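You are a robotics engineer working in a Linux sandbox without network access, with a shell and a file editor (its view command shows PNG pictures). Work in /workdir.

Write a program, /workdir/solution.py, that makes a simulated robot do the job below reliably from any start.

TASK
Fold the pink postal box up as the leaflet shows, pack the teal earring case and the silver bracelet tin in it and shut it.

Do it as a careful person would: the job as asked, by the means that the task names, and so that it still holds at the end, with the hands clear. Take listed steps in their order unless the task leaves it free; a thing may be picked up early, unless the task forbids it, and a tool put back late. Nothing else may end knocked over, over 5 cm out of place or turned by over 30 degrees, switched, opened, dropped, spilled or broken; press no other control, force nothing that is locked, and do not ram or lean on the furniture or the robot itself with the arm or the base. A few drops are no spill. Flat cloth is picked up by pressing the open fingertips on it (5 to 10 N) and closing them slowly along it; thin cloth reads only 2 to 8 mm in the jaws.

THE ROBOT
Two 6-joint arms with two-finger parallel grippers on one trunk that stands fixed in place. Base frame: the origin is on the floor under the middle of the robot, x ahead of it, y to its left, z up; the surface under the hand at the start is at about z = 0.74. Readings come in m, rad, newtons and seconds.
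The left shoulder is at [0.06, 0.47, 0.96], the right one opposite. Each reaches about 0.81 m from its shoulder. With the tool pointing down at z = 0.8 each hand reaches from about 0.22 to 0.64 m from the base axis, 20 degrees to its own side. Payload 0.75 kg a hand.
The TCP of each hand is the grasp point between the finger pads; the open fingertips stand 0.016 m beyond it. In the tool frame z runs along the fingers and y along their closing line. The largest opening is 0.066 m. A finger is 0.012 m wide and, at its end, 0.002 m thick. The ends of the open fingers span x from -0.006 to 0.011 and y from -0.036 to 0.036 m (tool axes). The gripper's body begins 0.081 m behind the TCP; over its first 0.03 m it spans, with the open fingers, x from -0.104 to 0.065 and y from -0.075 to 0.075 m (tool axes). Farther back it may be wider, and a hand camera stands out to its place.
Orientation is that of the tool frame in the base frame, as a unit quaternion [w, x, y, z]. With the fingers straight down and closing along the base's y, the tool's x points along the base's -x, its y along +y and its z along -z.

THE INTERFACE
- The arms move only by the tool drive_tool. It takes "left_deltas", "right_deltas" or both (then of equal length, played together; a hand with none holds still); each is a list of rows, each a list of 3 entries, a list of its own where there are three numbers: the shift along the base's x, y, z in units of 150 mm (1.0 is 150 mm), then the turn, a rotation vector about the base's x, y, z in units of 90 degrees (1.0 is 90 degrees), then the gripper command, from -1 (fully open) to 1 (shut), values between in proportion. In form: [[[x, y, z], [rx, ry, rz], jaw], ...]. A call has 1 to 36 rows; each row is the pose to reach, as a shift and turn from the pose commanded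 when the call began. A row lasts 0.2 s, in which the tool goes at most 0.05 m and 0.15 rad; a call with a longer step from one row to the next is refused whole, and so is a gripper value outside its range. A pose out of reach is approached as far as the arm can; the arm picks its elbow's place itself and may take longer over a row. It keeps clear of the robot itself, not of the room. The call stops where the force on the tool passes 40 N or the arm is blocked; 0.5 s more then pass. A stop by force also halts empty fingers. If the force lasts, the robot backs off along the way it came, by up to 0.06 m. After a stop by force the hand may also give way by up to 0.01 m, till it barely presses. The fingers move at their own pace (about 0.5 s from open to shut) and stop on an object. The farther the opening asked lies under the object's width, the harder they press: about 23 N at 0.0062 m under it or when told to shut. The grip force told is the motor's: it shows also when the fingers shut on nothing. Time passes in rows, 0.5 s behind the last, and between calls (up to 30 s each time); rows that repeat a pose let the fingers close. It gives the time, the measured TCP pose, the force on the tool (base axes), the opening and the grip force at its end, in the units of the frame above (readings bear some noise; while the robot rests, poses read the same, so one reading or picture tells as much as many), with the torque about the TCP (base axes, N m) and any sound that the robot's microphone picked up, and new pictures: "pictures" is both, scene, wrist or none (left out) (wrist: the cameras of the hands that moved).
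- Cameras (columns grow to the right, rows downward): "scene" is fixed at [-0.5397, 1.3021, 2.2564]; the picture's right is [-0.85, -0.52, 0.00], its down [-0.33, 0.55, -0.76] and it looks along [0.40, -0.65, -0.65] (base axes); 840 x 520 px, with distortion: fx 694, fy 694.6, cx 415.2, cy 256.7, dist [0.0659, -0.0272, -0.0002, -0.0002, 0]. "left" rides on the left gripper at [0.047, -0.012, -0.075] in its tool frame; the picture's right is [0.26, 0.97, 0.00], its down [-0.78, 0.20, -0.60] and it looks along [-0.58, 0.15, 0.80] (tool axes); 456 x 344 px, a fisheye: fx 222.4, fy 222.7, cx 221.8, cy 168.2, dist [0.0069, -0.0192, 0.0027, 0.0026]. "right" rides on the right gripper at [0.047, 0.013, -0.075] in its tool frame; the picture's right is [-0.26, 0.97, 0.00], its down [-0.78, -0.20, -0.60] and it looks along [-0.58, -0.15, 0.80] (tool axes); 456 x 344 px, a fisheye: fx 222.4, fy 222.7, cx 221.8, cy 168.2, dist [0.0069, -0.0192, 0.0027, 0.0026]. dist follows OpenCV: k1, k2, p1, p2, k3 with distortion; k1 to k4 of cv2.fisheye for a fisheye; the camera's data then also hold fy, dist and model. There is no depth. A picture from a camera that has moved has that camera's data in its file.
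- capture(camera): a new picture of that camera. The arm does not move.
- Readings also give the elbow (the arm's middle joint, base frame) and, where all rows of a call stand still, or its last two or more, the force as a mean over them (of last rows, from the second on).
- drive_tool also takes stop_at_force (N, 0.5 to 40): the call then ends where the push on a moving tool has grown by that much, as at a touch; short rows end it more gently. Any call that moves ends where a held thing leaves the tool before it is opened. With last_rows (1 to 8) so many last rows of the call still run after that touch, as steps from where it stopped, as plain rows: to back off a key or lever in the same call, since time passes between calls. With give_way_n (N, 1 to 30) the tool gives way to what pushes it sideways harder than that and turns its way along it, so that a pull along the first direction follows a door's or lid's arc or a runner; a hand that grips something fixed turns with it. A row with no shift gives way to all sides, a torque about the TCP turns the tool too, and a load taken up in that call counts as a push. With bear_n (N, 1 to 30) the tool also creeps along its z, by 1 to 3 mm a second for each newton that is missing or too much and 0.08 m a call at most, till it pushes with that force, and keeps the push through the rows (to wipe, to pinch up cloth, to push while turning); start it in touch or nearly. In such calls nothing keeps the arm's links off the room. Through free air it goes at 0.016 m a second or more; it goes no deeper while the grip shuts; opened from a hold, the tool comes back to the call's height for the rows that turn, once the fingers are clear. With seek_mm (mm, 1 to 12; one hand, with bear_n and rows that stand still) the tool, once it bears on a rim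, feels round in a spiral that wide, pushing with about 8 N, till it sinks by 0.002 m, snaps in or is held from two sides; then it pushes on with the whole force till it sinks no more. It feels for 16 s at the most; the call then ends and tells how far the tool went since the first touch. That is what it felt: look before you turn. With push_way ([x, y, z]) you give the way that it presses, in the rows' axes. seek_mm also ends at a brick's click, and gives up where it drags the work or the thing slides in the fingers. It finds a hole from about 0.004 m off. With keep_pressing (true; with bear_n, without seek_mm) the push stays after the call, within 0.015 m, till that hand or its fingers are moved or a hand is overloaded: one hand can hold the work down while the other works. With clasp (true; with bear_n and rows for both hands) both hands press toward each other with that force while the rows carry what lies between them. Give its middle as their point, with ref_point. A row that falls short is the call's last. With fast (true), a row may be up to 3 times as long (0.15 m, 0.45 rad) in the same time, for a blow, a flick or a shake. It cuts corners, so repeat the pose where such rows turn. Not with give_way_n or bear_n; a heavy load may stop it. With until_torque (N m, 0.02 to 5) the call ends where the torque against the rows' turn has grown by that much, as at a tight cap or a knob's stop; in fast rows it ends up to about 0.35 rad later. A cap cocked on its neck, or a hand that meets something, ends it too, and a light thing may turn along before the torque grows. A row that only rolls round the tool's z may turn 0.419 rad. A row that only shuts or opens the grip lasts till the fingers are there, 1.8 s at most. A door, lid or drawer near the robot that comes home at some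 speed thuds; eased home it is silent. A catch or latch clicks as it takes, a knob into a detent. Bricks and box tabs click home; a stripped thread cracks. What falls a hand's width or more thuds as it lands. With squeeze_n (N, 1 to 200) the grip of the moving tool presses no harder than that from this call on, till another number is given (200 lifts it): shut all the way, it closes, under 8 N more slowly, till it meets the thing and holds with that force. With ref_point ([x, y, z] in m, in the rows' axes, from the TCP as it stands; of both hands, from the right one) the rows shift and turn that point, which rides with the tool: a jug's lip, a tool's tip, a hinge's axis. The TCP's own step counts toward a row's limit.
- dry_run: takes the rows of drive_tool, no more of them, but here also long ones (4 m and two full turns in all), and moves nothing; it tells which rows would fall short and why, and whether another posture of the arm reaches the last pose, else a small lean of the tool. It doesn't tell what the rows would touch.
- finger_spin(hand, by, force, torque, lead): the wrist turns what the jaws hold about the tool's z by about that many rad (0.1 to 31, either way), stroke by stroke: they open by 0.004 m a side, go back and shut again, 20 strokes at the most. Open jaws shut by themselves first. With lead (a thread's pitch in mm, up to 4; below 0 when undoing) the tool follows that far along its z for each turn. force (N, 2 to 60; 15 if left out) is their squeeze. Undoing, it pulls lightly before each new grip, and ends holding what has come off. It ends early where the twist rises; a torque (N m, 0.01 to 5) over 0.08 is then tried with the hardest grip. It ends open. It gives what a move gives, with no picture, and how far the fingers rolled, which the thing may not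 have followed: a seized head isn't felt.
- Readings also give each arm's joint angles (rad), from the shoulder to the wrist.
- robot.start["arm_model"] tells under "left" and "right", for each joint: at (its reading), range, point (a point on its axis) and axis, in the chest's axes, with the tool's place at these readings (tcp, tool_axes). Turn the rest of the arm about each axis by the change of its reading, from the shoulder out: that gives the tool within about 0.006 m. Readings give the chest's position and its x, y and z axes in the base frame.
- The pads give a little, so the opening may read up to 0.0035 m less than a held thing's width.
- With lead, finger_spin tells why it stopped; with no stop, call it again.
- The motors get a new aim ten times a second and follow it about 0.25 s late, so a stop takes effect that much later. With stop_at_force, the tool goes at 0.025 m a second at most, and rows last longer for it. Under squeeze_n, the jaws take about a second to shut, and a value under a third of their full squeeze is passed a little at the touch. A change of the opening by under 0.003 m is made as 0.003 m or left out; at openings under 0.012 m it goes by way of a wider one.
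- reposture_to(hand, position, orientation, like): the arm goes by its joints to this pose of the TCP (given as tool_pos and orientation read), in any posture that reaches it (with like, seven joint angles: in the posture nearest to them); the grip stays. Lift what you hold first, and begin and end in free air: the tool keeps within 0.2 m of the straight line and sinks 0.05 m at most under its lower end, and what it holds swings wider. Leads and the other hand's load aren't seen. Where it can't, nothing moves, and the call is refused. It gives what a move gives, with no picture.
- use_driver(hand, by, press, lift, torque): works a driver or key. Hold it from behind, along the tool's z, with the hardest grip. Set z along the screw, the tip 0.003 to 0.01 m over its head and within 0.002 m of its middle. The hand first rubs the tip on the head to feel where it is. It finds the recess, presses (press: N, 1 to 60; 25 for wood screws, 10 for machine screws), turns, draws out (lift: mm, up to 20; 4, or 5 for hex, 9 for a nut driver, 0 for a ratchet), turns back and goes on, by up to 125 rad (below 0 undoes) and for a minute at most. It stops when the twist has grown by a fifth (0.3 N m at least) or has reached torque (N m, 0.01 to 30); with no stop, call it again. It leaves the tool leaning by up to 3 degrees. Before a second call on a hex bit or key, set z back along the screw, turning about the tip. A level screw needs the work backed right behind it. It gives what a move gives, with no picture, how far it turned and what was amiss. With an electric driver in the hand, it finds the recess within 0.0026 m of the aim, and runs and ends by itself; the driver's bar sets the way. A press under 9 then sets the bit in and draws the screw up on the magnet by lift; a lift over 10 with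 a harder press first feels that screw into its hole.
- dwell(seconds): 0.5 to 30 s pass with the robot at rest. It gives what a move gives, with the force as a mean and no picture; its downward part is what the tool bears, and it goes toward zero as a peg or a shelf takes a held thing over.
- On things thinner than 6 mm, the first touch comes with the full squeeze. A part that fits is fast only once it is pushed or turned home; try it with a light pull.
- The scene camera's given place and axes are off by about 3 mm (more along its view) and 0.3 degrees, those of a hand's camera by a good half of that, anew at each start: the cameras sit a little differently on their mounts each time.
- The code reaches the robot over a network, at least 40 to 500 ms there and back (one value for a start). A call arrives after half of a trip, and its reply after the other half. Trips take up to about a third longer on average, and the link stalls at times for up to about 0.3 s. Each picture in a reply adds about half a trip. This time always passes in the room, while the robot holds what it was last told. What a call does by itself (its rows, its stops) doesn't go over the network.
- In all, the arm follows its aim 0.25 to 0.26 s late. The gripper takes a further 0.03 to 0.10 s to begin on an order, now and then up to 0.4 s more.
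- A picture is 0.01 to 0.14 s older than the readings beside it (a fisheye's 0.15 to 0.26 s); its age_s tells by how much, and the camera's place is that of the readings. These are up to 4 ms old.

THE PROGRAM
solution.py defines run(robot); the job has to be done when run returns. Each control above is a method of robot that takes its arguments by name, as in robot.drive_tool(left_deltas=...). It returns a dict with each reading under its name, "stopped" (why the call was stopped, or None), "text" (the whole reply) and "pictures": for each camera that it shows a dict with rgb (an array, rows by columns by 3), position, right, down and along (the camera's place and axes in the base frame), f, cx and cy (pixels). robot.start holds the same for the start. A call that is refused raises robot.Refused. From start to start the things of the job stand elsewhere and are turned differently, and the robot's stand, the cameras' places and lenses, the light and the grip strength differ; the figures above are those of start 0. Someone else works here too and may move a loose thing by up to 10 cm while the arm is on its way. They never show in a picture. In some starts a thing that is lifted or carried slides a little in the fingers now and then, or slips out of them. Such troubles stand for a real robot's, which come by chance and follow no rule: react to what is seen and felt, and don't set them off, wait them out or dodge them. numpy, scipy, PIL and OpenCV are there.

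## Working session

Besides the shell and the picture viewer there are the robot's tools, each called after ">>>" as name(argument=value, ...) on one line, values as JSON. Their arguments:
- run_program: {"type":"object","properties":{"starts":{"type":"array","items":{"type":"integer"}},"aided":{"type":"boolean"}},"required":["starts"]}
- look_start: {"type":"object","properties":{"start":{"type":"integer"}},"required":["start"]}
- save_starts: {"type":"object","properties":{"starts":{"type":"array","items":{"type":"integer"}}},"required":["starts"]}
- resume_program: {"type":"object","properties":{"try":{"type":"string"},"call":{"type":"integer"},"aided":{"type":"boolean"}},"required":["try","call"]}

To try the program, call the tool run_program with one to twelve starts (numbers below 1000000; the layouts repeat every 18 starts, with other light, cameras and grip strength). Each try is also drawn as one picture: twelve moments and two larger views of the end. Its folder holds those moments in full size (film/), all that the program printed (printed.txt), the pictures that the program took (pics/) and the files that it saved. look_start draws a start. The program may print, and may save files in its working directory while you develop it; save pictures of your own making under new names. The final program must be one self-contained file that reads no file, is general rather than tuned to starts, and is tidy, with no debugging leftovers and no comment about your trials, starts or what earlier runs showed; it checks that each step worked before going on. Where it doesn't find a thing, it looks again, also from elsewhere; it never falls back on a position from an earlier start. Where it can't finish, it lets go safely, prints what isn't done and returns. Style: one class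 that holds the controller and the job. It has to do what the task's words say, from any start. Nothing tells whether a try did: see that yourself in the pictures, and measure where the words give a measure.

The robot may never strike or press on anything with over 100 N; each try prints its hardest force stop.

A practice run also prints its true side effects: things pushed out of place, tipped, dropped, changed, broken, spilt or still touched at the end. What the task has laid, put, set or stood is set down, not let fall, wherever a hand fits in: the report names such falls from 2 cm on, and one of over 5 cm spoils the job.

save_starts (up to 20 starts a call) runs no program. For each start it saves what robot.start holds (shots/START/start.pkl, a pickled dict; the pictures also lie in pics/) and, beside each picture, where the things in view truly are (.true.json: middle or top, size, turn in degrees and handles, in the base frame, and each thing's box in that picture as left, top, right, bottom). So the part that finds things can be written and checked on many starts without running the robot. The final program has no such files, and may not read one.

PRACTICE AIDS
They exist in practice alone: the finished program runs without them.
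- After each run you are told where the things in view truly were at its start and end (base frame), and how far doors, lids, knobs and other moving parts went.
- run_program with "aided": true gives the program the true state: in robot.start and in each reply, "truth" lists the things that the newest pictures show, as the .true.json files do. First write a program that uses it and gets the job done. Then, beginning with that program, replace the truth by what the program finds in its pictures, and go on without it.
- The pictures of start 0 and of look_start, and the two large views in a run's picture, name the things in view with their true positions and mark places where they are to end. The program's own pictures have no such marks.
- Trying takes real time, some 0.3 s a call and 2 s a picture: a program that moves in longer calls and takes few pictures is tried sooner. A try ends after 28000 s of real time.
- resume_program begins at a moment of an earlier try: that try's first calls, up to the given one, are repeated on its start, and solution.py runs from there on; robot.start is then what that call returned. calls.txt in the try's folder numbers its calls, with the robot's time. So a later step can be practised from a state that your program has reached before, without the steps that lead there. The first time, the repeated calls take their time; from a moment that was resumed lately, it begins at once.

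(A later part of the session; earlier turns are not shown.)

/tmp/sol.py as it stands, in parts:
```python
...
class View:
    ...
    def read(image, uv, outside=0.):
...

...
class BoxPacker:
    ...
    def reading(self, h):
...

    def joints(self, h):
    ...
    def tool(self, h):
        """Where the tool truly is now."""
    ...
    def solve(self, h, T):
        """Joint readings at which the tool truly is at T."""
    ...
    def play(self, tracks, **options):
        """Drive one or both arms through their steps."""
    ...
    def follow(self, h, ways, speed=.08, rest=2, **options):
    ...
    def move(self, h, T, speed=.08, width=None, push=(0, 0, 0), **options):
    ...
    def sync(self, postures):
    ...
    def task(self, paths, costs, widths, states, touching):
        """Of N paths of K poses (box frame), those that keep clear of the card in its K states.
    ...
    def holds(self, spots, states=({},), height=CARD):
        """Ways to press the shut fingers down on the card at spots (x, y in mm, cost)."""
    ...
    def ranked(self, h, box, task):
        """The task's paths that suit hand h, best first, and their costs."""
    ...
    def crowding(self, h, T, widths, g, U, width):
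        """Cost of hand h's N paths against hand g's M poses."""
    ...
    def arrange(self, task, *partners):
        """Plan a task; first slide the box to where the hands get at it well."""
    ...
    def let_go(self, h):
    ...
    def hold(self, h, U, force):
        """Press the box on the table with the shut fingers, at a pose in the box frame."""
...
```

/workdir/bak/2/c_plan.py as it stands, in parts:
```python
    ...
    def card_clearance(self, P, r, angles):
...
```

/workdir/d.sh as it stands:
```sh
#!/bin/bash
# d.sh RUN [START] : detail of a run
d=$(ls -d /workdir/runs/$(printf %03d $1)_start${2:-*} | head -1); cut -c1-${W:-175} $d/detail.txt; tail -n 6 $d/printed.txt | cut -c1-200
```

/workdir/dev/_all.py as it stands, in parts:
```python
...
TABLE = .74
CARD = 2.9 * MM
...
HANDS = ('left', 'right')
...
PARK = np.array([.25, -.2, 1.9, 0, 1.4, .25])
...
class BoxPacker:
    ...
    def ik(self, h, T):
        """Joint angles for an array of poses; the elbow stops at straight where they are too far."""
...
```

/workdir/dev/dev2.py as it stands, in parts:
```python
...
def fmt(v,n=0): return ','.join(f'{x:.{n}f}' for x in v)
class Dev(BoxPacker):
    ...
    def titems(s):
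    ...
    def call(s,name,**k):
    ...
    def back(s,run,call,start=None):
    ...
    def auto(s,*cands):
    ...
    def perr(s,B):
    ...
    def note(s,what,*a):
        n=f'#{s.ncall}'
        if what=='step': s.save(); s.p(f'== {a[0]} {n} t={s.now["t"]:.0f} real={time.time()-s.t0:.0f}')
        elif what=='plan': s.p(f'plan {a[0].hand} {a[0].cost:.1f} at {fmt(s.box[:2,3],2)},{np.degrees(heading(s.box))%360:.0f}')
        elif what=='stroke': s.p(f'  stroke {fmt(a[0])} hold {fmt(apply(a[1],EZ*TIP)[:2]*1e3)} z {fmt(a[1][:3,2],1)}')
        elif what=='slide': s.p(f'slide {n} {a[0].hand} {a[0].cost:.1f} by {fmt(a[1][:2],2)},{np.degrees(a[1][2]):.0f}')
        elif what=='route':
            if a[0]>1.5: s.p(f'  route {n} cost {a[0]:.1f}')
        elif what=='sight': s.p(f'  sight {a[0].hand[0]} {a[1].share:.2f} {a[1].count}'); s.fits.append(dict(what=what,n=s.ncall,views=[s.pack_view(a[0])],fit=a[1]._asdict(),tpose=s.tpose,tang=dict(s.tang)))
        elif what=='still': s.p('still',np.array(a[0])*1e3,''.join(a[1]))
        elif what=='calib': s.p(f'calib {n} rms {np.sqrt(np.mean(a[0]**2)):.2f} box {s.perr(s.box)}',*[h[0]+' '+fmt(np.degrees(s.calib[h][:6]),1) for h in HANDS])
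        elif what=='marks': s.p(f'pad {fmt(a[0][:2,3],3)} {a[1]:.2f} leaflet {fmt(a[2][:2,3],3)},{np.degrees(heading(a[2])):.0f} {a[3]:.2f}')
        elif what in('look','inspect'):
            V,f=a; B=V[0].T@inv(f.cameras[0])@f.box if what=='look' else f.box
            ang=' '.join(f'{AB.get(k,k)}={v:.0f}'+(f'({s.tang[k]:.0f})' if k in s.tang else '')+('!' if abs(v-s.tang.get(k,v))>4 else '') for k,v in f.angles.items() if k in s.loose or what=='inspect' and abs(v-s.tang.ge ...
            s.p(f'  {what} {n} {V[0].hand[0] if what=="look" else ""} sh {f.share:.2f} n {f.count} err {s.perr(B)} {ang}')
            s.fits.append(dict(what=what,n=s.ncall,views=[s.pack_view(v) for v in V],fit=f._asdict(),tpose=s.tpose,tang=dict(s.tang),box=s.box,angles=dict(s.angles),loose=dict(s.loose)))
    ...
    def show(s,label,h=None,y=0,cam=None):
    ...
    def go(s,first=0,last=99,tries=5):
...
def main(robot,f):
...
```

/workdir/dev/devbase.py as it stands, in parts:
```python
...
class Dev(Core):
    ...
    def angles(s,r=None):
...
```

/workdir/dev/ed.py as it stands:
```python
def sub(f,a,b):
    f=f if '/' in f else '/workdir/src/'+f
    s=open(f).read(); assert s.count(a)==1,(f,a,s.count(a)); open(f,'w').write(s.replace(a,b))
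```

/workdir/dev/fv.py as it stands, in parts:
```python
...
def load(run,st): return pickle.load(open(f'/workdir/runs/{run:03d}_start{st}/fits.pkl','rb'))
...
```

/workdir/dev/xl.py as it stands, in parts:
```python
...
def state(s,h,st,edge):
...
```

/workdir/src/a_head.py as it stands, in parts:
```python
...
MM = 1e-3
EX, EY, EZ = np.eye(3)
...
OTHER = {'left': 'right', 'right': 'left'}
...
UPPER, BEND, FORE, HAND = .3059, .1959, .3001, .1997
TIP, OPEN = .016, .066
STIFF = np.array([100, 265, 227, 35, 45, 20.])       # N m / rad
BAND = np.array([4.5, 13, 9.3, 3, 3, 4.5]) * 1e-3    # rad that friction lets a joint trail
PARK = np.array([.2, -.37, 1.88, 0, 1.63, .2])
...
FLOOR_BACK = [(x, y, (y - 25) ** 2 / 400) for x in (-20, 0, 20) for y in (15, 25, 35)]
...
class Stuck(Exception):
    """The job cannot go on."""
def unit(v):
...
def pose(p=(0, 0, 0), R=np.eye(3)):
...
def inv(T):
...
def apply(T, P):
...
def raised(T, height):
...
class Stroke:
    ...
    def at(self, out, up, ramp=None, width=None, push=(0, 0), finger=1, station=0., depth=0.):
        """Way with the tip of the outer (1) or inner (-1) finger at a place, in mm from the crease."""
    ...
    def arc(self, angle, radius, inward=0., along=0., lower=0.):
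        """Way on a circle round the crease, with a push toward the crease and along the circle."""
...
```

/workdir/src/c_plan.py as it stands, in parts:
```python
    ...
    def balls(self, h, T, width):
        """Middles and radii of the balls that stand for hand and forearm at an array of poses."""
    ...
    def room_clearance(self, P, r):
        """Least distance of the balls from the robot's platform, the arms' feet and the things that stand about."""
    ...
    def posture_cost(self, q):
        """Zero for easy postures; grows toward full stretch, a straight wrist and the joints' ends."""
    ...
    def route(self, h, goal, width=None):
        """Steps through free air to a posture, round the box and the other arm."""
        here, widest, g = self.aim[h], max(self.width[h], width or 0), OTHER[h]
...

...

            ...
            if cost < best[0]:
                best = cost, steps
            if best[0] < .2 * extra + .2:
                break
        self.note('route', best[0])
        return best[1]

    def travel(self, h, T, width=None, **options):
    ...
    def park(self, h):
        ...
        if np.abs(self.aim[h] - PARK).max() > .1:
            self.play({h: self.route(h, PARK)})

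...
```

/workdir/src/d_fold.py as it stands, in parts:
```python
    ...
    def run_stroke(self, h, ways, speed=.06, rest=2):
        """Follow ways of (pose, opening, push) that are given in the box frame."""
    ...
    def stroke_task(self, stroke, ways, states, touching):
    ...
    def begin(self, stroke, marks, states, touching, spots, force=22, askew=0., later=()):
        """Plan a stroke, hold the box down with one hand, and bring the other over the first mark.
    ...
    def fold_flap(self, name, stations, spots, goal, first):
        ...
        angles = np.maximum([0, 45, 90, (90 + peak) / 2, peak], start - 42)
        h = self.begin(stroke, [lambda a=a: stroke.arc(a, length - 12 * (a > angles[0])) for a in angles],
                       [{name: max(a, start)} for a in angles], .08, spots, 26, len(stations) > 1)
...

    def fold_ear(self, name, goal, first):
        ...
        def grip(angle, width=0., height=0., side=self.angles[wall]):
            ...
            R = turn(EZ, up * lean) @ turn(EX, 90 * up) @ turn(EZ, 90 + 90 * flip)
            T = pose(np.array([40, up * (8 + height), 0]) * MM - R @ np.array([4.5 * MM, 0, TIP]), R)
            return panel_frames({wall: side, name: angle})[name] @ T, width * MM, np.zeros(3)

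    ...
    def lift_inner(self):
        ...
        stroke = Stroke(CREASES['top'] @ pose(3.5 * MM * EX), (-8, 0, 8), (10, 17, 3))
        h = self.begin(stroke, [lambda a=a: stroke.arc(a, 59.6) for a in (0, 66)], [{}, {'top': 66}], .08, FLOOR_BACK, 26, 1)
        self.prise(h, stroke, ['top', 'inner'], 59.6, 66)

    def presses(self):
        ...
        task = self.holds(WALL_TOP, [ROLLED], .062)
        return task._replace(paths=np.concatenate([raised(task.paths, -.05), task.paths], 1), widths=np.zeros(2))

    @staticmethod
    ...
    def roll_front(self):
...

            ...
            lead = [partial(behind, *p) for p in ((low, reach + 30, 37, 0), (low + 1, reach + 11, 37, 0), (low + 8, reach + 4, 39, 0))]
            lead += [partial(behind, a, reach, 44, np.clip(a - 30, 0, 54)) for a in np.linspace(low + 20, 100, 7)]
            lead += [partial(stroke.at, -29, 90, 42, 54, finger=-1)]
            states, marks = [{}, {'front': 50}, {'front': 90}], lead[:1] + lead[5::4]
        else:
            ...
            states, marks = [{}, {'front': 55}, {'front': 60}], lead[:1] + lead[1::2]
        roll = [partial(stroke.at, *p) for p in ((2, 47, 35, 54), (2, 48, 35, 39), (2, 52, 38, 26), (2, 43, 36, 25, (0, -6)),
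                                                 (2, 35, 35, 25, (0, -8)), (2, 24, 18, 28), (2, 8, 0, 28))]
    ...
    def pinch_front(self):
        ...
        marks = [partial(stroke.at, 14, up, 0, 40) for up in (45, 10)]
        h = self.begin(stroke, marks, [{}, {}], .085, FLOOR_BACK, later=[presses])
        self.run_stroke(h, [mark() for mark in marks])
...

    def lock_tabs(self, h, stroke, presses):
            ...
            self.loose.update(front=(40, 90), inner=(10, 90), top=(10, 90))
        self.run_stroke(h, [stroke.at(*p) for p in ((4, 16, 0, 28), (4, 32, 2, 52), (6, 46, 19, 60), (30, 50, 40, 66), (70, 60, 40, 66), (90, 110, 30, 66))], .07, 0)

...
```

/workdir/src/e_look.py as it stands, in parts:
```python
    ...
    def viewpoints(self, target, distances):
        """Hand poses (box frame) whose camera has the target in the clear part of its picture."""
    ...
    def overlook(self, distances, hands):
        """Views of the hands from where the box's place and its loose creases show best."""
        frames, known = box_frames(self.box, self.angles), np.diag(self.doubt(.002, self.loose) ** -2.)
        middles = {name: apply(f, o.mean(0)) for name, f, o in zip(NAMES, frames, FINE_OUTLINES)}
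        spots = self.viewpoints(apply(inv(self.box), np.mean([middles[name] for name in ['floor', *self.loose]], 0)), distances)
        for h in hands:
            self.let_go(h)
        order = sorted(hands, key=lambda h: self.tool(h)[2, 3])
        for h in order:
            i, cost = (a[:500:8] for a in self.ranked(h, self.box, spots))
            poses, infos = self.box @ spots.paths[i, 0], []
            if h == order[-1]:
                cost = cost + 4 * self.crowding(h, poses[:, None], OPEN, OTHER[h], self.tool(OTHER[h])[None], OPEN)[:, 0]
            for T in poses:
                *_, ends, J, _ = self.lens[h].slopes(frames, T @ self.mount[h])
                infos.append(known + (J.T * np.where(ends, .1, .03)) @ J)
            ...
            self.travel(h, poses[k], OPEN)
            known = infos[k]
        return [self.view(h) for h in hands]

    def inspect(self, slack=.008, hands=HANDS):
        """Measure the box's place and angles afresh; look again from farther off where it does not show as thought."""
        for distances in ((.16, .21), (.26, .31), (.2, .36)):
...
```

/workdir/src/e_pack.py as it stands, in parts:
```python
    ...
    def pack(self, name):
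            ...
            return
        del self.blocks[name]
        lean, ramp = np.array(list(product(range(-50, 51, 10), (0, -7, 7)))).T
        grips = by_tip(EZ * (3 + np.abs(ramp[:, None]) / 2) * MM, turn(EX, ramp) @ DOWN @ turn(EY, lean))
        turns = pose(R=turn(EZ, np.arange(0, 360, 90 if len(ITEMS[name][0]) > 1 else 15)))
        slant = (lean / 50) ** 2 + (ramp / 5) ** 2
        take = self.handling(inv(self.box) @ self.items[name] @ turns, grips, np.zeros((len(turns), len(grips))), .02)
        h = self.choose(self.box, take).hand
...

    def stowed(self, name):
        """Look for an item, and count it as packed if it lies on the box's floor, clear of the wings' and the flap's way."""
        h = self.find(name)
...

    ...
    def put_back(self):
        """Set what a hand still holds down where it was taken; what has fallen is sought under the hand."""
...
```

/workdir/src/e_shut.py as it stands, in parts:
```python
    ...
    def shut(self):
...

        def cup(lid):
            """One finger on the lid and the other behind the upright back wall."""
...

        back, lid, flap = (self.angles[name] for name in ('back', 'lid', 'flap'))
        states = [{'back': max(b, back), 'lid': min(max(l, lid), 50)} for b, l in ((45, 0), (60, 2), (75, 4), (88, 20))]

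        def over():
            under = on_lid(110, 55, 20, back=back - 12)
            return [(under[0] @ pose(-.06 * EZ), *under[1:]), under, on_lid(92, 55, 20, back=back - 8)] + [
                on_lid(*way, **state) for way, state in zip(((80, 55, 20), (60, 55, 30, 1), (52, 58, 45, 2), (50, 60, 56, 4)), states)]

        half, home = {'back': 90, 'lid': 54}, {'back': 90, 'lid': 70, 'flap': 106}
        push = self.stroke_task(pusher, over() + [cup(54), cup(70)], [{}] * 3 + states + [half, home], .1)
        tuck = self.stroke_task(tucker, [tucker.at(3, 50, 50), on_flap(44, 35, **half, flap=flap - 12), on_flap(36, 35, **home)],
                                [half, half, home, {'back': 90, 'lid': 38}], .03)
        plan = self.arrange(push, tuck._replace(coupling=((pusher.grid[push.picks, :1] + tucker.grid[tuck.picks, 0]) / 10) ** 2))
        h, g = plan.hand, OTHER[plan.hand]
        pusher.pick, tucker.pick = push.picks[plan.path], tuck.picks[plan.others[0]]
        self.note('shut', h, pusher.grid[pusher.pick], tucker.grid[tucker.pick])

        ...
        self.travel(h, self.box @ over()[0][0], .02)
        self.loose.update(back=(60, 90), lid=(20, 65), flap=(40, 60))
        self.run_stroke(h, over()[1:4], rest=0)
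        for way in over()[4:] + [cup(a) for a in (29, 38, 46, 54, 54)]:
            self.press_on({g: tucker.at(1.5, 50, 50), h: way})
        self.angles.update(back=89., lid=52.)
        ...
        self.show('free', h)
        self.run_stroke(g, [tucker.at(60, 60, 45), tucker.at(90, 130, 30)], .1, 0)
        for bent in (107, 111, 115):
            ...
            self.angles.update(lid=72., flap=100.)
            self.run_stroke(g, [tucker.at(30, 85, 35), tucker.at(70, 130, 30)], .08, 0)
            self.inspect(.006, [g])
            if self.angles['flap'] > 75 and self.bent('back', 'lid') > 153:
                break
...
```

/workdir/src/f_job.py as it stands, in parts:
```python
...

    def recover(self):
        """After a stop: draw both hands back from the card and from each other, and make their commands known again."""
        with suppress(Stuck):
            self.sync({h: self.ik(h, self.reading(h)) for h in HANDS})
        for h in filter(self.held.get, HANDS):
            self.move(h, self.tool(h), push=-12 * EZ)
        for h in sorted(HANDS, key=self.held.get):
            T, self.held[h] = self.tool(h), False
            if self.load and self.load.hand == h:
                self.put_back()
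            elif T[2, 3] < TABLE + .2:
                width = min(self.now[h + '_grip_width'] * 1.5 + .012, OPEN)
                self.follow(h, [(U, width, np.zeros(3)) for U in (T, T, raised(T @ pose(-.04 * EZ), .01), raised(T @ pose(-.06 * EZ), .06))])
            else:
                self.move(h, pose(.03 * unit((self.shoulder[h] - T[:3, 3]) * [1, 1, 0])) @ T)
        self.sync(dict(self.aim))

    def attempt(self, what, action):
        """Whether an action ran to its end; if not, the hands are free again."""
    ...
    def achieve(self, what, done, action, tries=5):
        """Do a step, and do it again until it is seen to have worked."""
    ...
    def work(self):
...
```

```bash
cd /workdir && cat > /tmp/x.py <<'EOF'
from ed import sub
# shut
sub('e_shut.py', """        states = [{'back': max(b, back), 'lid': min(max(l, lid), 50)} for b, l in ((45, 0), (60, 2), (75, 4), (88, 20))]

        def over():
            under = on_lid(110, 55, 20, back=back - 12)
            return [(under[0] @ pose(-.06 * EZ), *under[1:]), under, on_lid(92, 55, 20, back=back - 8)] + [
                on_lid(*way, **state) for way, state in zip(((80, 55, 20), (60, 55, 30, 1), (52, 58, 45, 2), (50, 60, 56, 4)), states)]

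        half, home = {'back': 90, 'lid': 54}, {'back': 90, 'lid': 70, 'flap': 106}
        push = self.stroke_task(pusher, over() + [cup(54), cup(70)], [{}] * 3 + states + [half, home], .1)
        tuck = self.stroke_task(tucker, [tucker.at(3, 50, 50), on_flap(44, 35, **half, flap=flap - 12), on_flap(36, 35, **home)],
                                [half, half, home, {'back': 90, 'lid': 38}], .03)
""", """        states = [{'back': max(b, back), 'lid': min(max(l, lid), 50)} for b, l in ((45, 0), (60, 2), (75, 4), (88, 20))]

        def over():
            under = on_lid(110, 55, 20, back=back - 12)
            return [(under[0] @ pose(-.06 * EZ), *under[1:]), under, on_lid(92, 55, 20, back=back - 8)] + [
                on_lid(s, min(ramp, 174 - sum(state.values())), *way, **state)
                for (s, ramp, *way), state in zip(((80, 55, 20), (60, 55, 30, 1), (52, 58, 45, 2), (50, 60, 56, 4)), states)]

        half, home = {'back': 90, 'lid': 54}, {'back': 90, 'lid': 70, 'flap': 106}
        aside, aloft = partial(tucker.at, 55, 65, 45), partial(tucker.at, 60, 130, 30)
        push = self.stroke_task(pusher, over() + [cup(54), cup(70)], [{}] * 3 + states + [half, home], .1)
        tuck = self.stroke_task(tucker, [tucker.at(3, 50, 50), aside(), aloft(), on_flap(44, 35, **half, flap=flap - 12),
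                                         on_flap(36, 35, **home)], [half] * 4 + [home, {'back': 90, 'lid': 38}], .03)
""")
sub('e_shut.py', """        self.loose.update(back=(60, 90), lid=(20, 65), flap=(40, 60))
        self.run_stroke(h, over()[1:4], rest=0)
        for way in over()[4:] + [cup(a) for a in (29, 38, 46, 54, 54)]:
""", """        self.loose.update(back=(60, 90), lid=(20, 65), flap=(flap - 20, flap + 5))
        self.run_stroke(h, over()[1:4], rest=0)
        for way in over()[4:] + [cup(a) for a in (29, 38, 46) if a > lid] + [cup(54)] * 2:
""")
sub('e_shut.py', "[tucker.at(60, 60, 45), tucker.at(90, 130, 30)]", "[aside(), aloft()]")
sub('e_shut.py', "[tucker.at(30, 85, 35), tucker.at(70, 130, 30)]", "[tucker.at(30, 85, 35), aloft()]")
sub('e_shut.py', "if self.angles['flap'] > 75 and", "if self.angles['flap'] > 71 and")
# outermost marks
sub('d_fold.py', "stroke.arc(a, length - 12 * (a > angles[0])) for a in angles]", "stroke.arc(a, length - 12 if a > angles[0] else length + 18) for a in angles]")
sub('d_fold.py', "[lambda a=a: stroke.arc(a, 59.6) for a in (0, 66)]", "[partial(stroke.arc, 0, 78), partial(stroke.arc, 66, 66)]")
sub('d_fold.py', "h = self.begin(stroke, marks, [{}, {}], .085, FLOOR_BACK, later=[presses])", "h = self.begin(stroke, marks + [partial(stroke.at, 70, 60, 40)], [{}, {}], .085, FLOOR_BACK, later=[presses])")
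sub('d_fold.py', "(70, 60, 40, 66), (90, 110, 30, 66))]", "(70, 60, 40, 66), (75, 110, 30, 66))]")
# roll
sub('d_fold.py', """            lead += [partial(behind, a, reach, 44, np.clip(a - 30, 0, 54)) for a in np.linspace(low + 20, 100, 7)]
            lead += [partial(stroke.at, -29, 90, 42, 54, finger=-1)]
""", """            lead += [partial(behind, a, r, 44, np.clip(a - 30, 0, 48)) for a, r in np.linspace((low + 20, reach - 2), (100, reach - 13), 7)]
            lead += [partial(stroke.at, -24, 86, 42, 48, finger=-1)]
""")
sub('d_fold.py', "((2, 47, 35, 54), (2, 48, 35, 39)", "((2, 47, 35, 50), (2, 48, 35, 39)")
sub('d_fold.py', """        return task._replace(paths=np.concatenate([raised(task.paths, -.05), task.paths], 1), widths=np.zeros(2))
""", """        paths = pose(.7 * (-.0575 - apply(task.paths, TIP_MIDDLE)) * EY) @ task.paths
        return task._replace(paths=np.concatenate([raised(paths, -.05), paths], 1), widths=np.zeros(2))
""")
sub('d_fold.py', "R @ np.array([4.5 * MM, 0, TIP])", "R @ TIP_MIDDLE")
sub('a_head.py', "TIP, OPEN = .016, .066\n", "TIP, OPEN = .016, .066\nTIP_MIDDLE = np.array([4.5 * MM, 0, TIP])\n")
# overlook
sub('e_look.py', '''        """Views of the hands from where the box's place and its loose creases show best."""
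''', '''        """Two views from where the box's place and its loose creases show best; from different sides if by one hand."""
''')
sub('e_look.py', """        spots = self.viewpoints(apply(inv(self.box), np.mean([middles[name] for name in ['floor', *self.loose]], 0)), distances)
        for h in hands:
            self.let_go(h)
        order = sorted(hands, key=lambda h: self.tool(h)[2, 3])
        for h in order:
            i, cost = (a[:500:8] for a in self.ranked(h, self.box, spots))
            poses, infos = self.box @ spots.paths[i, 0], []
            if h == order[-1]:
                cost = cost + 4 * self.crowding(h, poses[:, None], OPEN, OTHER[h], self.tool(OTHER[h])[None], OPEN)[:, 0]
            for T in poses:
""", """        target, views = np.mean([middles[name] for name in ['floor', *self.loose]], 0), []
        spots = self.viewpoints(apply(inv(self.box), target), distances)
        for h in hands:
            self.let_go(h)
        order = sorted(hands, key=lambda h: self.tool(h)[2, 3])
        for h in order[0], order[-1]:
            i, cost = (a[:500:8] for a in self.ranked(h, self.box, spots))
            poses, infos = self.box @ spots.paths[i, 0], []
            if h == order[-1]:
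                approaches = np.stack([poses, raised(poses, .1)], 1)
                cost = cost + 4 * self.crowding(h, approaches, OPEN, OTHER[h], self.tool(OTHER[h])[None], OPEN)[:, 0]
            for view in views:
                alike = unit((poses @ self.mount[h])[:, :3, 3] - target) @ unit(view.T[:3, 3] - target)
                cost = cost + (np.maximum(0, alike - .6) / .25) ** 2
            for T in poses:
""")
sub('e_look.py', """            known = infos[k]
        return [self.view(h) for h in hands]
""", """            known = infos[k]
            if len(hands) == 1:
                views.append(self.view(h))
        return views or [self.view(h) for h in hands]
""")
EOF
PYTHONPATH=dev python3 /tmp/x.py; grep -B3 -A2 "route #[0-9]* cost [2-9]" runs/09[013]_*/detail.txt runs/08[5-9]_*/detail.txt | grep -v wary | cut -c1-190 | head -40; cat dev/off.py dev/pl.py
```

```text
runs/091_start38/detail.txt-  inspect #362  sh 0.87 n 583 err -0,5,0,-0.6 top=90(82)! inner=90(97)!
runs/091_start38/detail.txt-plan right 0.7 at 0.36,0.05,216
runs/091_start38/detail.txt-  stroke 20,10,30,1 hold -19,140 z 0.1,0.4,-0.9
runs/091_start38/detail.txt:  route #362 cost 5.5
runs/091_start38/detail.txt-  look #364 l sh 0.87 n 119 err 2,5,0,-0.7 
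runs/091_start38/detail.txt-  look #367 r sh 0.71 n 139 err -2,5,0,-1.4 
--
runs/093_start100/detail.txt-pad 0.590,-0.120 0.59 leaflet 0.536,0.329,-63 0.71
runs/093_start100/detail.txt-  sight l 0.92 88
runs/093_start100/detail.txt-  sight l 0.87 142
runs/093_start100/detail.txt:  route #8 cost 2.1
runs/093_start100/detail.txt-  sight l 0.92 166
runs/093_start100/detail.txt-  sight l 0.95 89
--
runs/093_start51/detail.txt-  stroke 0,0,16,1 hold -25,31 z 0.4,0.1,-0.9
runs/093_start51/detail.txt-  look #102 r sh 0.94 n 153 err 6,-2,1,1.0 
runs/093_start51/detail.txt-  look #105 l sh 0.78 n 42 err 4,-2,2,0.5 
runs/093_start51/detail.txt:  route #115 cost 5.2
runs/093_start51/detail.txt-  inspect #119  sh 0.83 n 364 err 6,-1,0,0.7 eB+=89(90) s-=81(78)
runs/093_start51/detail.txt-== turning an ear in #119 t=390 real=220
--
runs/089_start28/detail.txt-pad 0.590,-0.115 0.57 leaflet 0.536,0.322,-60 0.53
runs/089_start28/detail.txt-  sight l 0.89 85
runs/089_start28/detail.txt-  sight l 0.84 138
runs/089_start28/detail.txt:  route #8 cost 3.2
runs/089_start28/detail.txt-  sight l 0.93 164
runs/089_start28/detail.txt-  sight l 0.96 122
from dev2 import *
def restore(run,call,start):
    class R: start={'t':1}
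    os.chdir('/tmp'); s=Dev(R); s.back(run,call,start); s.out=sys.stdout; return s
# pl.py run,start,call,step ... : plan a step offline (slides are assumed to work)
from off import *
class Done(Exception): pass
for a in sys.argv[1:]:
    run,st,call,k=map(int,a.split(',')); s=restore(run,call,st); s.mishaps={h:[] for h in HANDS}; t=time.time()
    def slide(way,s=s): step=gap(way[-1],way[0])[[0,1,5]]; print('  slide',fmt(step[:2],2),round(np.degrees(step[2])),'bow',fmt((way[4]-(way[0]+way[-1])/2)[:2,3],2),end=';'); s.box=way[-1]
    def stop(*a,**k): raise Done
    s.slide=slide; s.hold=s.travel=s.park=stop; s.p=lambda *a:print(*a,end=' ')
    print(a,end=' ')
    try: list(s.steps())[k][2]()
    except Done: pass
    except Stuck as e: print('STUCK',e,end='')
    print(f'[{time.time()-t:.0f}s]')
```

```bash
cd /workdir && cat > /tmp/x.py <<'EOF'
from ed import sub
sub('c_plan.py', '''        """Steps through free air to a posture, round the box and the other arm."""''', '''        """Steps through free air to a posture, round the box and the other arm, and the room they lack beside that arm."""''')
sub('c_plan.py', """                best = cost, steps
""", """                best = cost, steps, lack
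""")
sub('c_plan.py', """        self.note('route', best[0])
        return best[1]
""", """        self.note('route', best[0], best[2])
        return best[1], best[2][2]
""")
sub('c_plan.py', """        self.let_go(h)
        g = OTHER[h]
        if not self.push[g].any() and self.crowding(h, raised(T, np.array([[0], [-.07]]))[None], self.width[h], g, self.tool(g)[None], self.width[g])[0, 0] > .3:
            self.park(g)
        return self.play({h: self.route(h, self.solve(h, T), width)}, **options)
""", '''        """Go through free air; the other hand makes way unless it is at work."""
        self.let_go(h)
        g, goal, descent = OTHER[h], self.solve(h, T), np.array([[T, raised(T, -.07)]])
        steps, lack = self.route(h, goal, width)
        crowding = self.crowding(h, descent, self.width[h], g, self.tool(g)[None], self.width[g])[0, 0]
        if not self.push[g].any() and (lack > .012 or crowding > .3):
            self.park(g)
            steps, lack = self.route(h, goal, width)
        if lack > .035:
            raise Stuck('the other arm is in the way')
        return self.play({h: steps}, **options)
''')
sub('c_plan.py', "self.play({h: self.route(h, PARK)})", "self.play({h: self.route(h, PARK)[0]})")
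sub('f_job.py', """    def recover(self):
        \"\"\"After a stop: draw both hands back from the card and from each other, and make their commands known again.\"\"\"
        with suppress(Stuck):
            self.sync({h: self.ik(h, self.reading(h)) for h in HANDS})
        for h in filter(self.held.get, HANDS):
            self.move(h, self.tool(h), push=-12 * EZ)
        for h in sorted(HANDS, key=self.held.get):
            T, self.held[h] = self.tool(h), False
            if self.load and self.load.hand == h:
                self.put_back()
            elif T[2, 3] < TABLE + .2:
                width = min(self.now[h + '_grip_width'] * 1.5 + .012, OPEN)
                self.follow(h, [(U, width, np.zeros(3)) for U in (T, T, raised(T @ pose(-.04 * EZ), .01), raised(T @ pose(-.06 * EZ), .06))])
            else:
                self.move(h, pose(.03 * unit((self.shoulder[h] - T[:3, 3]) * [1, 1, 0])) @ T)
        self.sync(dict(self.aim))
""", '''    def stand(self):
        """Take the poses that the hands have come to as their commands."""
        with suppress(Stuck):
            self.sync({h: self.ik(h, self.reading(h)) for h in HANDS})

    def back_off(self, h):
        """Draw a hand back along its fingers or, where that has no room, another way."""
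        T, g, width = self.tool(h), OTHER[h], min(self.now[h + '_grip_width'] * 1.5 + .012, OPEN)
        shifts = [.08 * EZ, *(.05 * CIRCLE[::3] + .06 * EZ), *(.06 * CIRCLE[::3])]
        paths = pose([(.01 * EZ - .04 * T[:3, 2], .06 * (EZ - T[:3, 2]))] + [(shift / 3, shift) for shift in shifts]) @ T
        P, r = self.balls(h, paths, width)
        card = card_clearance(apply(inv(self.box), P), r, self.angles)
        cost = (np.maximum(0, .015 - self.room_clearance(P, r)) / .01) ** 2 + (np.maximum(0, -card) / .02) ** 2 \\
            + self.crowding(h, paths.reshape(-1, 1, 4, 4), width, g, self.tool(g)[None], self.width[g]).reshape(-1, 2) / 2 \\
            + np.minimum(self.posture_cost(self.ik(h, paths)) / 5, 3)
        cost = cost.sum(1) + np.repeat([0, .5, 1, 2], [1, 1, 8, 8])
        for i in np.argsort(cost)[:3]:
            self.note('off', h, i, cost.round(1))
            with suppress(Stuck):
                return self.follow(h, [(U, width, np.zeros(3)) for U in (T, T, *paths[i])])
            self.stand()

    def recover(self):
        """After a stop: draw both hands back from the card and from each other, and make their commands known again."""
        self.stand()
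        with suppress(Stuck):
            for h in filter(self.held.get, HANDS):
                self.move(h, self.tool(h), push=-12 * EZ)
        for h in sorted(HANDS, key=lambda h: (self.held[h], -self.tool(h)[2, 3])):
            self.held[h] = False
            if self.load and self.load.hand == h:
                self.put_back()
            else:
                self.back_off(h)
        self.sync(dict(self.aim))
''')
EOF
PYTHONPATH=dev python3 /tmp/x.py
sed -i "s|if a\[0\]>1.5: s.p(f'  route {n} cost {a\[0\]:.1f}')|if a[0]>1.5: s.p(f'  route {n} cost {a[0]:.1f} lack {fmt(a[1]*1e3)}')|" dev/dev2.py
cat runs/092_start100/printed.txt | tail -12 | cut -c1-200; sed -n '238,256p' runs/092_start100/calls.txt | cut -c1-220;  cat runs/092_start51/printed.txt | tail -12 | cut -c1-200; sed -n '478,500p' runs/092_start51/calls.txt | cut -c1-220
```

```text
looking at the box: stopped in row 7 (right hand): the force on the tool passed its limit at 40 N (the readings are from after the stop) (hand on the other arm); the commanded pose is now the measured
drawing back: the arm fell short
drawing back: the arm fell short
looking at the box: the arm fell short
drawing back: the arm fell short
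drawing back: the arm fell short
drawing back: the arm fell short
Given up: the hands do not come free. Not done: lifting the inner wall, locking the inner wall, raising a wing, raising a wing, raising the flap, raising the back wall, packing the earring case, packi
drawing back: the arm fell short
drawing back: the arm fell short
238 795.9 s drive_tool
239 796.1 s capture
240 798.8 s drive_tool
241 804.3 s drive_tool
242 812.0 s drive_tool
243 820.4 s drive_tool
244 822.4 s drive_tool
245 823.3 s reposture_to
246 824.2 s reposture_to
247 826.8 s drive_tool
248 827.8 s reposture_to
249 828.8 s reposture_to
250 830.5 s drive_tool
251 831.5 s reposture_to
252 832.5 s reposture_to
253 834.0 s drive_tool
254 835.5 s drive_tool
255 836.4 s reposture_to
256 837.3 s reposture_to
shutting the lid: the arm fell short
drawing back: the arm fell short
drawing back: the arm fell short
drawing back: the arm fell short
Given up: the hands do not come free. Not done: shutting the lid
drawing back: the arm fell short
478 1499.3 s drive_tool
479 1500.7 s drive_tool
480 1502.1 s drive_tool
481 1503.4 s drive_tool
482 1505.7 s drive_tool
483 1507.2 s drive_tool
484 1509.3 s drive_tool
485 1510.2 s reposture_to
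486 1511.2 s reposture_to
487 1512.6 s drive_tool
488 1513.6 s reposture_to
489 1514.5 s reposture_to
490 1516.0 s drive_tool
491 1517.5 s drive_tool
492 1522.5 s drive_tool
493 1527.2 s drive_tool
```

```bash
cd /workdir && cat > /tmp/x.py <<'EOF'
from ed import sub
sub('e_pack.py', """        del self.blocks[name]
        lean, ramp =""", """        del self.blocks[name]
        x, y, _ = (inv(self.box) @ self.items[name])[:3, 3]
        if abs(x) < .075 and abs(y) < .05:
            side = np.sign(next((-T[0, 3] for T in self.packed.values()), x))
            return self.drag(np.array([x, y, 0]), np.array([side * BERTH, .003, 0]))
        lean, ramp =""")
sub('e_pack.py', """    def stowed(self, name):
""", '''    def drag(self, start, goal):
        """Draw an item that lies in the box to its place, under a fingertip."""
        task = self.holds([(*(start + .012 * unit(goal - start))[:2] / MM, 0)], height=CARD + ITEM_HEIGHT)
        task = self.task(np.concatenate([task.paths, pose(goal - start) @ task.paths], 1), task.costs, np.zeros(2), [{}, {}], .012)
        plan = self.arrange(task)
        self.park(OTHER[plan.hand])
        self.hold(plan.hand, task.paths[plan.path, 0], 4)
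        self.show('drag', plan.hand)
        self.move(plan.hand, self.box @ task.paths[plan.path, 1], .02, push=-4 * EZ)
        self.show('drag', plan.hand)

    def stowed(self, name):
''')
EOF
PYTHONPATH=dev python3 /tmp/x.py; grep "^==" runs/093_start100/detail.txt | tr '\n' ';'; grep "^==" runs/093_start51/detail.txt | tail -1; cat dev/dev_solution.py
cat > solution.py <<'EOF'
import sys; sys.path.insert(0,'/workdir/dev')
from dev2 import *
def borrow(s,*a):
    now,tp,ta=s.now,s.tpose,dict(s.tang); s.back(*a); s.now=now
    s.cmd={h:s.reading(h) for h in HANDS}; s.aim={h:s.joints(h) for h in HANDS}; s.width={h:now[h+'_grip_width'] for h in HANDS}
    s.call('capture',camera='scene'); s.box=s.tpose; s.angles.update(s.tang); s.angles.update(s.locked)
def items(s):
    s.call('capture',camera='scene'); s.p('items',[fmt((inv(s.tpose)@T)[:2,3]*1e3) for T in s.titems().values()],'box',s.perr(s.box))
def job(s):
    t=s.now['t']
    if abs(t-822.4)<1:
        D=open('/workdir/runs/093_start100/detail.txt').read(); borrow(s,93,int(re.search(r'== lifting the inner wall #(\d+)',D)[1]),100)
        s.recover(); s.attempt('look',s.inspect)
    elif abs(t-1509.3)<1:
        borrow(s,93,486,51); s.recover(); s.attempt('look',s.inspect); s.go(14,14,2)
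    elif abs(t-1654)<2:
        s.auto((93,100,542)); s.quiet=('push','free','down'); s.go(14,14,2)
    else:
        s.auto((93,76,474)); s.quiet=('drag',); items(s)
        for name in ITEMS:
            p=s.packed.pop(name)[:3,3]*[1,1,0]
            s.drag(p,np.array([np.sign(p[0])*.05,.012,0])); s.let_go('left'); s.let_go('right'); items(s)
            s.achieve('pack',partial(s.packed.__contains__,name),partial(s.pack,name),tries=3); items(s)
def run(robot): main(robot,job)
EOF
cd dev; python3 pl.py 93,100,542,14 93,100,484,14 93,51,486,14 93,76,474,14 93,122,221,7 91,38,225,7
```

```text
== raising a side #25 t=125 real=59;== raising a side #50 t=198 real=99;== turning an ear in #84 t=298 real=162;== turning an ear in #116 t=402 real=216;== turning an ear in #137 t=464 real=246;== turning an ear in #188 t=626 real=323;== lifting the inner wall #210 t=699 real=361;== locking the inner wall #228 t=747 real=384;== raising a wing #278 t=874 real=449;== raising a wing #314 t=986 real=494;== raising the flap #356 t=1106 real=546;== raising the back wall #400 t=1266 real=636;== packing the earring case #429 t=1352 real=674;== packing the bracelet tin #462 t=1455 real=709;== shutting the lid #484 t=1519 real=729;== shutting the lid #542 t=1654 real=806;== shutting the lid #604 t=1854 real=900;== shutting the lid #633 t=1920 real=930;== shutting the lid #677 t=2044 real=990;== shutting the lid #486 t=1441 real=718
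import sys; sys.path.insert(0,'/workdir/dev')
from dev2 import *
def job(s):
    s.quiet=True; s.work()
def run(robot): main(robot,job)
93,100,542,14   slide 0.14,0.03 -24 bow 0.02,0.02;plan right 0.3 at 0.40,0.13,156 shut #542 right [ 0.  0. 20. -1.] [0. 0. 0. 1.] [8s]
93,100,484,14   slide 0.12,-0.15 -12 bow 0.00,0.00;plan right 0.7 at 0.43,-0.02,213 shut #484 right [  0.   0. -20.  -1.] [  0.   0. -30.   1.] [4s]
93,51,486,14 plan right 2.6 at 0.33,0.13,224 shut #486 right [  0.   0. -20.  -1.] [  0.   0. -45.   1.] [0s]
93,76,474,14 plan right 0.5 at 0.32,0.07,213 shut #474 right [ 0.  0.  0. -1.] [  0.   0. -30.   1.] [0s]
93,122,221,7   slide 0.02,-0.03 12 bow 0.00,0.00;plan right 2.4 at 0.41,-0.05,326   stroke 30,0,20,-1 hold 0,34 z 0.1,-0.6,-0.8 [9s]
91,38,225,7   slide -0.00,0.18 72 bow -0.04,0.04;plan left 1.3 at 0.39,0.07,199   stroke -30,0,-20,1 hold -0,34 z -0.1,-0.6,-0.8 [18s]
```

>>> resume_program(try="092_start100", call=244, aided=true)

```text
start 100: the program ran to its end; ended at 843 s after 11 calls; force stops 1, the hardest at 40 N; side effects: none; picture: runs/095_start100/film.png
truly, at the start (base frame, m): pink postal box middle [0.374, 0.208, 0.741], turned -169.0 degrees; teal earring case middle [0.648, -0.132, 0.757], turned 81.0 degrees; pink postal box inside top [0.374, 0.207, 0.743], turned -169.0 degrees; silver bracelet tin middle [0.562, -0.108, 0.757], turned 75.0 degrees; pink postal box front wall middle [0.356, 0.297, 0.741], turned to -0.0 degrees (shut 90.0, open 0.0); pink postal box left side middle [0.487, 0.231, 0.741], turned to -0.0 degrees (shut 90.0, open 0.0); pink postal box left front ear middle [0.47, 0.317, 0.741], turned to -0.0 degrees (shut 90.0, open 0.0); pink postal box wall top middle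 [0.35, 0.329, 0.741], turned to -0.0 degrees (shut 90.0, open 0.0); pink postal box back wall middle [0.392, 0.119, 0.741], turned to -0.0 degrees (shut 90.0, open 0.0); pink postal box inner wall middle [0.343, 0.36, 0.741], turned to -0.0 degrees (shut 90.0, open 0.0); pink postal box left back ear middle [0.504, 0.145, 0.741], turned to 0.0 degrees (shut 90.0, open 0.0); leaflet middle [0.628, 0.37, 0.873], turned -62.0 degrees; pink postal box right side middle [0.26, 0.185, 0.741], turned to -0.0 degrees (shut 90.0, open 0.0); pink postal box right front ear middle [0.243, 0.271, 0.741], turned to -0.0 degrees (shut 90.0, open 0.0); pink postal box right back ear middle [0.278, 0.1, 0.741], turned to 0.0 degrees (shut 90.0, open 0.0); pink postal box lid middle [0.408, 0.035, 0.741], turned to -0.0 degrees (shut 90.0, open 0.0)
truly, at the end (base frame, m): pink postal box middle [0.355, 0.115, 0.742], turned -180.0 degrees; teal earring case middle [0.648, -0.132, 0.757], turned 81.0 degrees; pink postal box inside top [0.355, 0.113, 0.743], turned -180.0 degrees; silver bracelet tin middle [0.562, -0.108, 0.757], turned 75.0 degrees; pink postal box left front ear middle [0.411, 0.174, 0.769], turned to 88.7 degrees (shut 90.0, open 0.0); pink postal box right side middle [0.268, 0.114, 0.771], turned to 88.8 degrees (shut 90.0, open 0.0); pink postal box left side middle [0.44, 0.115, 0.771], turned to 91.9 degrees (shut 90.0, open 0.0); pink postal box right front ear middle [0.297, 0.173, 0.771], turned to 88.6 degrees (shut 90.0, open 0.0); pink postal box right back ear middle [0.298, 0.057, 0.771], turned to 91.0 degrees (shut 90.0, open 0.0); pink postal box left back ear middle [0.411, 0.057, 0.77], turned to 89.3 degrees (shut 90.0, open 0.0); pink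 postal box front wall middle [0.354, 0.206, 0.742], turned to 0.0 degrees (shut 90.0, open 0.0); pink postal box wall top middle [0.354, 0.238, 0.742], turned to 5.8 degrees (shut 90.0, open 0.0); pink postal box back wall middle [0.355, 0.024, 0.742], turned to -0.0 degrees (shut 90.0, open 0.0); pink postal box inner wall middle [0.354, 0.268, 0.753], turned to 17.3 degrees (shut 90.0, open 0.0); pink postal box right lid wing middle [0.253, -0.065, 0.742], turned to 0.3 degrees (shut 90.0, open 0.0); pink postal box lid middle [0.356, -0.061, 0.742], turned to 0.0 degrees (shut 90.0, open 0.0)
truly, parts that move: pink postal box front wall turns from 90 (shut) to 0 (open) degrees: -0 at the start, -0 to -0 on the way, 0 at the end; pink postal box left side turns from 90 (shut) to 0 (open) degrees: -0 at the start, -0 to 91.9 on the way, 91.9 at the end; pink postal box left front ear turns from 90 (shut) to 0 (open) degrees: -0 at the start, -0 to 88.7 on the way, 88.7 at the end; pink postal box wall top turns from 90 (shut) to 0 (open) degrees: -0 at the start, -0 to 5.8 on the way, 5.8 at the end; pink postal box back wall turns from 90 (shut) to 0 (open) degrees: -0 at the start, -0 to -0 on the way, -0 at the end; pink postal box inner wall turns from 90 (shut) to 0 (open) degrees: -0 at the start, -0 to 17.3 on the way, 17.3 at the end; pink postal box left back ear turns from 90 (shut) to 0 (open) degrees: 0 at the start, 0 to 89.3 on the way, 89.3 at the end; pink postal box right side turns from 90 (shut) to 0 (open) degrees: -0 at the start, -0 to 88.8 on the way, 88.8 at the end
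```

>>> resume_program(try="093_start76", call=474, aided=true)

```text
start 76: the program ran to its end; ended at 1643 s after 48 calls; force stops 0; side effects: none; picture: runs/096_start76/film.png
truly, at the start (base frame, m): pink postal box middle [0.321, 0.15, 0.741], turned -161.0 degrees; teal earring case middle [0.659, -0.179, 0.757], turned 65.0 degrees; pink postal box inside top [0.322, 0.148, 0.743], turned -161.0 degrees; silver bracelet tin middle [0.583, -0.132, 0.757], turned 59.0 degrees; pink postal box front wall middle [0.292, 0.235, 0.741], turned to -0.0 degrees (shut 90.0, open 0.0); pink postal box wall top middle [0.281, 0.266, 0.741], turned to -0.0 degrees (shut 90.0, open 0.0); pink postal box back wall middle [0.351, 0.064, 0.741], turned to -0.0 degrees (shut 90.0, open 0.0); pink postal box right side middle [0.212, 0.112, 0.741], turned to -0.0 degrees (shut 90.0, open 0.0); pink postal box left side middle [0.431, 0.188, 0.741], turned to -0.0 degrees (shut 90.0, open 0.0); pink postal box right front ear middle [0.184, 0.195, 0.741], turned to -0.0 degrees (shut 90.0, open 0.0); pink postal box inner wall middle [0.271, 0.296, 0.741], turned to -0.0 degrees (shut 90.0, open 0.0); pink postal box left front ear middle [0.402, 0.27, 0.741], turned to -0.0 degrees (shut 90.0, open 0.0); pink postal box right back ear middle [0.241, 0.029, 0.741], turned to 0.0 degrees (shut 90.0, open 0.0); pink postal box left back ear middle [0.459, 0.105, 0.741], turned to 0.0 degrees (shut 90.0, open 0.0); pink postal box lid middle [0.379, -0.017, 0.741], turned to -0.0 degrees (shut 90.0, open 0.0); pink postal box right lid wing middle [0.283, -0.053, 0.741], turned to 0.0 degrees (shut 90.0, open 0.0)
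truly, at the end (base frame, m): pink postal box middle [0.334, 0.069, 0.741], turned -147.0 degrees; teal earring case middle [0.36, 0.082, 0.752], turned 34.0 degrees; pink postal box inside top [0.335, 0.068, 0.743], turned -147.0 degrees; silver bracelet tin middle [0.305, 0.048, 0.752], turned -120.0 degrees; pink postal box left side middle [0.407, 0.116, 0.771], turned to 90.0 degrees (shut 90.0, open 0.0); pink postal box left front ear middle [0.35, 0.149, 0.77], turned to 89.6 degrees (shut 90.0, open 0.0); pink postal box right lid wing middle [0.352, -0.103, 0.816], turned to 103.4 degrees (shut 90.0, open 0.0); pink postal box wall top middle [0.302, 0.118, 0.8], turned to 81.1 degrees (shut 90.0, open 0.0); pink postal box lid flap middle [0.448, -0.11, 0.849], turned to 58.0 degrees (shut 90.0, open 0.0); pink postal box lid middle [0.421, -0.067, 0.797], turned to -0.1 degrees (shut 90.0, open 0.0); pink postal box inner wall middle [0.304, 0.115, 0.772], turned to 98.1 degrees (shut 90.0, open 0.0); pink postal box front wall middle [0.3, 0.121, 0.771], turned to 89.6 degrees (shut 90.0, open 0.0); pink postal box left back ear middle [0.413, 0.051, 0.77], turned to 90.6 degrees (shut 90.0, open 0.0); pink postal box right back ear middle [0.317, -0.012, 0.771], turned to 87.8 degrees (shut 90.0, open 0.0); pink postal box left lid wing middle [0.483, -0.019, 0.816], turned to 100.7 degrees (shut 90.0, open 0.0); pink postal box back wall middle [0.381, -0.004, 0.756], turned to 29.1 degrees (shut 90.0, open 0.0)
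truly, parts that move: pink postal box front wall turns from 90 (shut) to 0 (open) degrees: -0 at the start, -0.1 to 90.5 on the way, 89.6 at the end; pink postal box wall top turns from 90 (shut) to 0 (open) degrees: -0 at the start, -0 to 97.1 on the way, 81.1 at the end; pink postal box back wall turns from 90 (shut) to 0 (open) degrees: -0 at the start, -0.7 to 73.3 on the way, 29.1 at the end; pink postal box right side turns from 90 (shut) to 0 (open) degrees: -0 at the start, -0 to 155.4 on the way, 89.9 at the end; pink postal box left side turns from 90 (shut) to 0 (open) degrees: -0 at the start, -0 to 158.8 on the way, 90 at the end; pink postal box right front ear turns from 90 (shut) to 0 (open) degrees: -0 at the start, -59.4 to 154.6 on the way, 89.6 at the end; pink postal box inner wall turns from 90 (shut) to 0 (open) degrees: -0 at the start, -0.1 to 109.9 on the way, 98.1 at the end; pink postal box left front ear turns from 90 (shut) to 0 (open) degrees: -0 at the start, -71.2 to 151.8 on the way, 89.6 at the end
```

```bash
cd /workdir; ./d.sh 95 100; ./d.sh 96 76 | grep -v wary
```

```text
RECOVER 211 None []
   >> 212 hardest press of base, trunk or arm so far: 37 N
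   >> 213 hardest press of base, trunk or arm so far: 37 N
off #213 right 0 [ 2.3  9.8 12.3 20.8 25.8 17.   8.4  5.7  5.3  7.2 31.1 58.2 44.2 21.   8.9  5.9  6.2 11.7]
   >> 214 hardest press of base, trunk or arm so far: 37 N
off #214 left 3 [ 7.9  1.3  1.   1.   1.   1.   5.9 12.4  4.4  1.   2.   2.   2.   2.   2.   2.   2.   2. ]
   >> 215 hardest press of base, trunk or arm so far: 37 N
   >> 216 hardest press of base, trunk or arm so far: 37 N
   >> 217 hardest press of base, trunk or arm so far: 37 N
   >> 218 hardest press of base, trunk or arm so far: 37 N
   >> 219 hardest press of base, trunk or arm so far: 37 N
  inspect #221  sh 0.90 n 503 err 3,-6,0,0.4 top=11(6)! inner=11(17)!
items ['-27,3', '31,2'] box 1,-1,0,0.3
plan left 0.0 at 0.32,0.07,213
  look #477 l sh 0.86 n 100 err 4,-2,-2,0.4 
    drag  #482 box 4,-2,-2,0.4 front=90 top=81 back=30 s+=90 s-=90 eF+=90 inner=98 eF-=90 eB+=88 eB-=91 w+=103 flap=58 w-=101 | l -34.3,8.8,20.9 F -1,-1,4 w0
    drag  #484 box 17,-8,-2,0.8  | l -35.1,8.7,21.3 F 2,-2,3 w0
items ['-29,3', '31,2'] box 17,-7,-2,0.8
== pack #486 t=1554 real=10
  locate #487 case 0.68 at 0.359,0.080 err -1,-2,0
  look #487 l sh 0.73 n 279 err 2,-1,-1,0.4 
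  inspect #491  sh 0.88 n 464 err 1,-2,0,-0.2 top=90(81)! inner=90(98)! flap=55(58)
items ['-29,3', '31,2'] box 1,-2,0,-0.2
plan left 0.0 at 0.33,0.07,212
  look #494 l sh 0.79 n 148 err 2,-2,-1,-0.2 
    drag  #499 box 2,-2,-1,-0.2  | l 43.0,5.4,20.2 F -0,0,3 w0
    drag  #501 box 2,-2,-1,-0.1  | l 58.0,14.4,20.0 F -1,-5,3 w0
items ['-29,4', '46,11'] box 2,-2,-1,-0.1
== pack #503 t=1595 real=28
  locate #504  tin 0.56 at 0.298,0.035 err -3,0,30
  look #504 l sh 0.86 n 292 err 2,-3,-1,0.0 
plan left 0.0 at 0.33,0.07,213
  look #505 l sh 0.78 n 150 err 3,-2,-1,-0.0 
    drag  #508 box 3,-2,-1,-0.0  | l 38.6,4.2,20.0 F -0,-1,5 w0
    drag  #510 box 3,-2,-1,-0.1  | l 28.2,-3.5,20.1 F 2,2,4 w0
  inspect #515  sh 0.79 n 554 err 3,1,0,0.3 top=90(81)! inner=90(98)!
== pack #515 t=1621 real=40
  locate #517  tin 0.64 at 0.304,0.049 err -1,1,30
  look #517 l sh 0.83 n 280 err 1,-2,-1,-0.0 
  inspect #521  sh 0.86 n 657 err 3,0,0,0.2 top=90(81)! inner=90(98)!
items ['-29,3', '35,2'] box 3,0,0,0.2
```

```bash
cd /workdir && cat > /tmp/x.py <<'EOF'
from ed import sub
sub('e_pack.py', """        plan = self.arrange(task)
        self.park(OTHER[plan.hand])
        self.hold(plan.hand, task.paths[plan.path, 0], 4)
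        self.show('drag', plan.hand)
        self.move(plan.hand, self.box @ task.paths[plan.path, 1], .02, push=-4 * EZ)
""", """        holds = self.holds([(x, 52, 0) for x in (-15, 0, 15)])
        plan = self.arrange(task, holds)
        self.hold(OTHER[plan.hand], holds.paths[plan.others[0], 0], 16)
        self.hold(plan.hand, task.paths[plan.path, 0], 4)
        self.show('drag', plan.hand)
        self.move(plan.hand, self.box @ task.paths[plan.path, 1], .02, push=self.box[:3, :3] @ (2 * unit(goal - start) - 4 * EZ))
""")
EOF
PYTHONPATH=dev python3 /tmp/x.py; python3 -c "
import sys; sys.path.insert(0,'dev'); import dev2"
```

```text
(no output)
```

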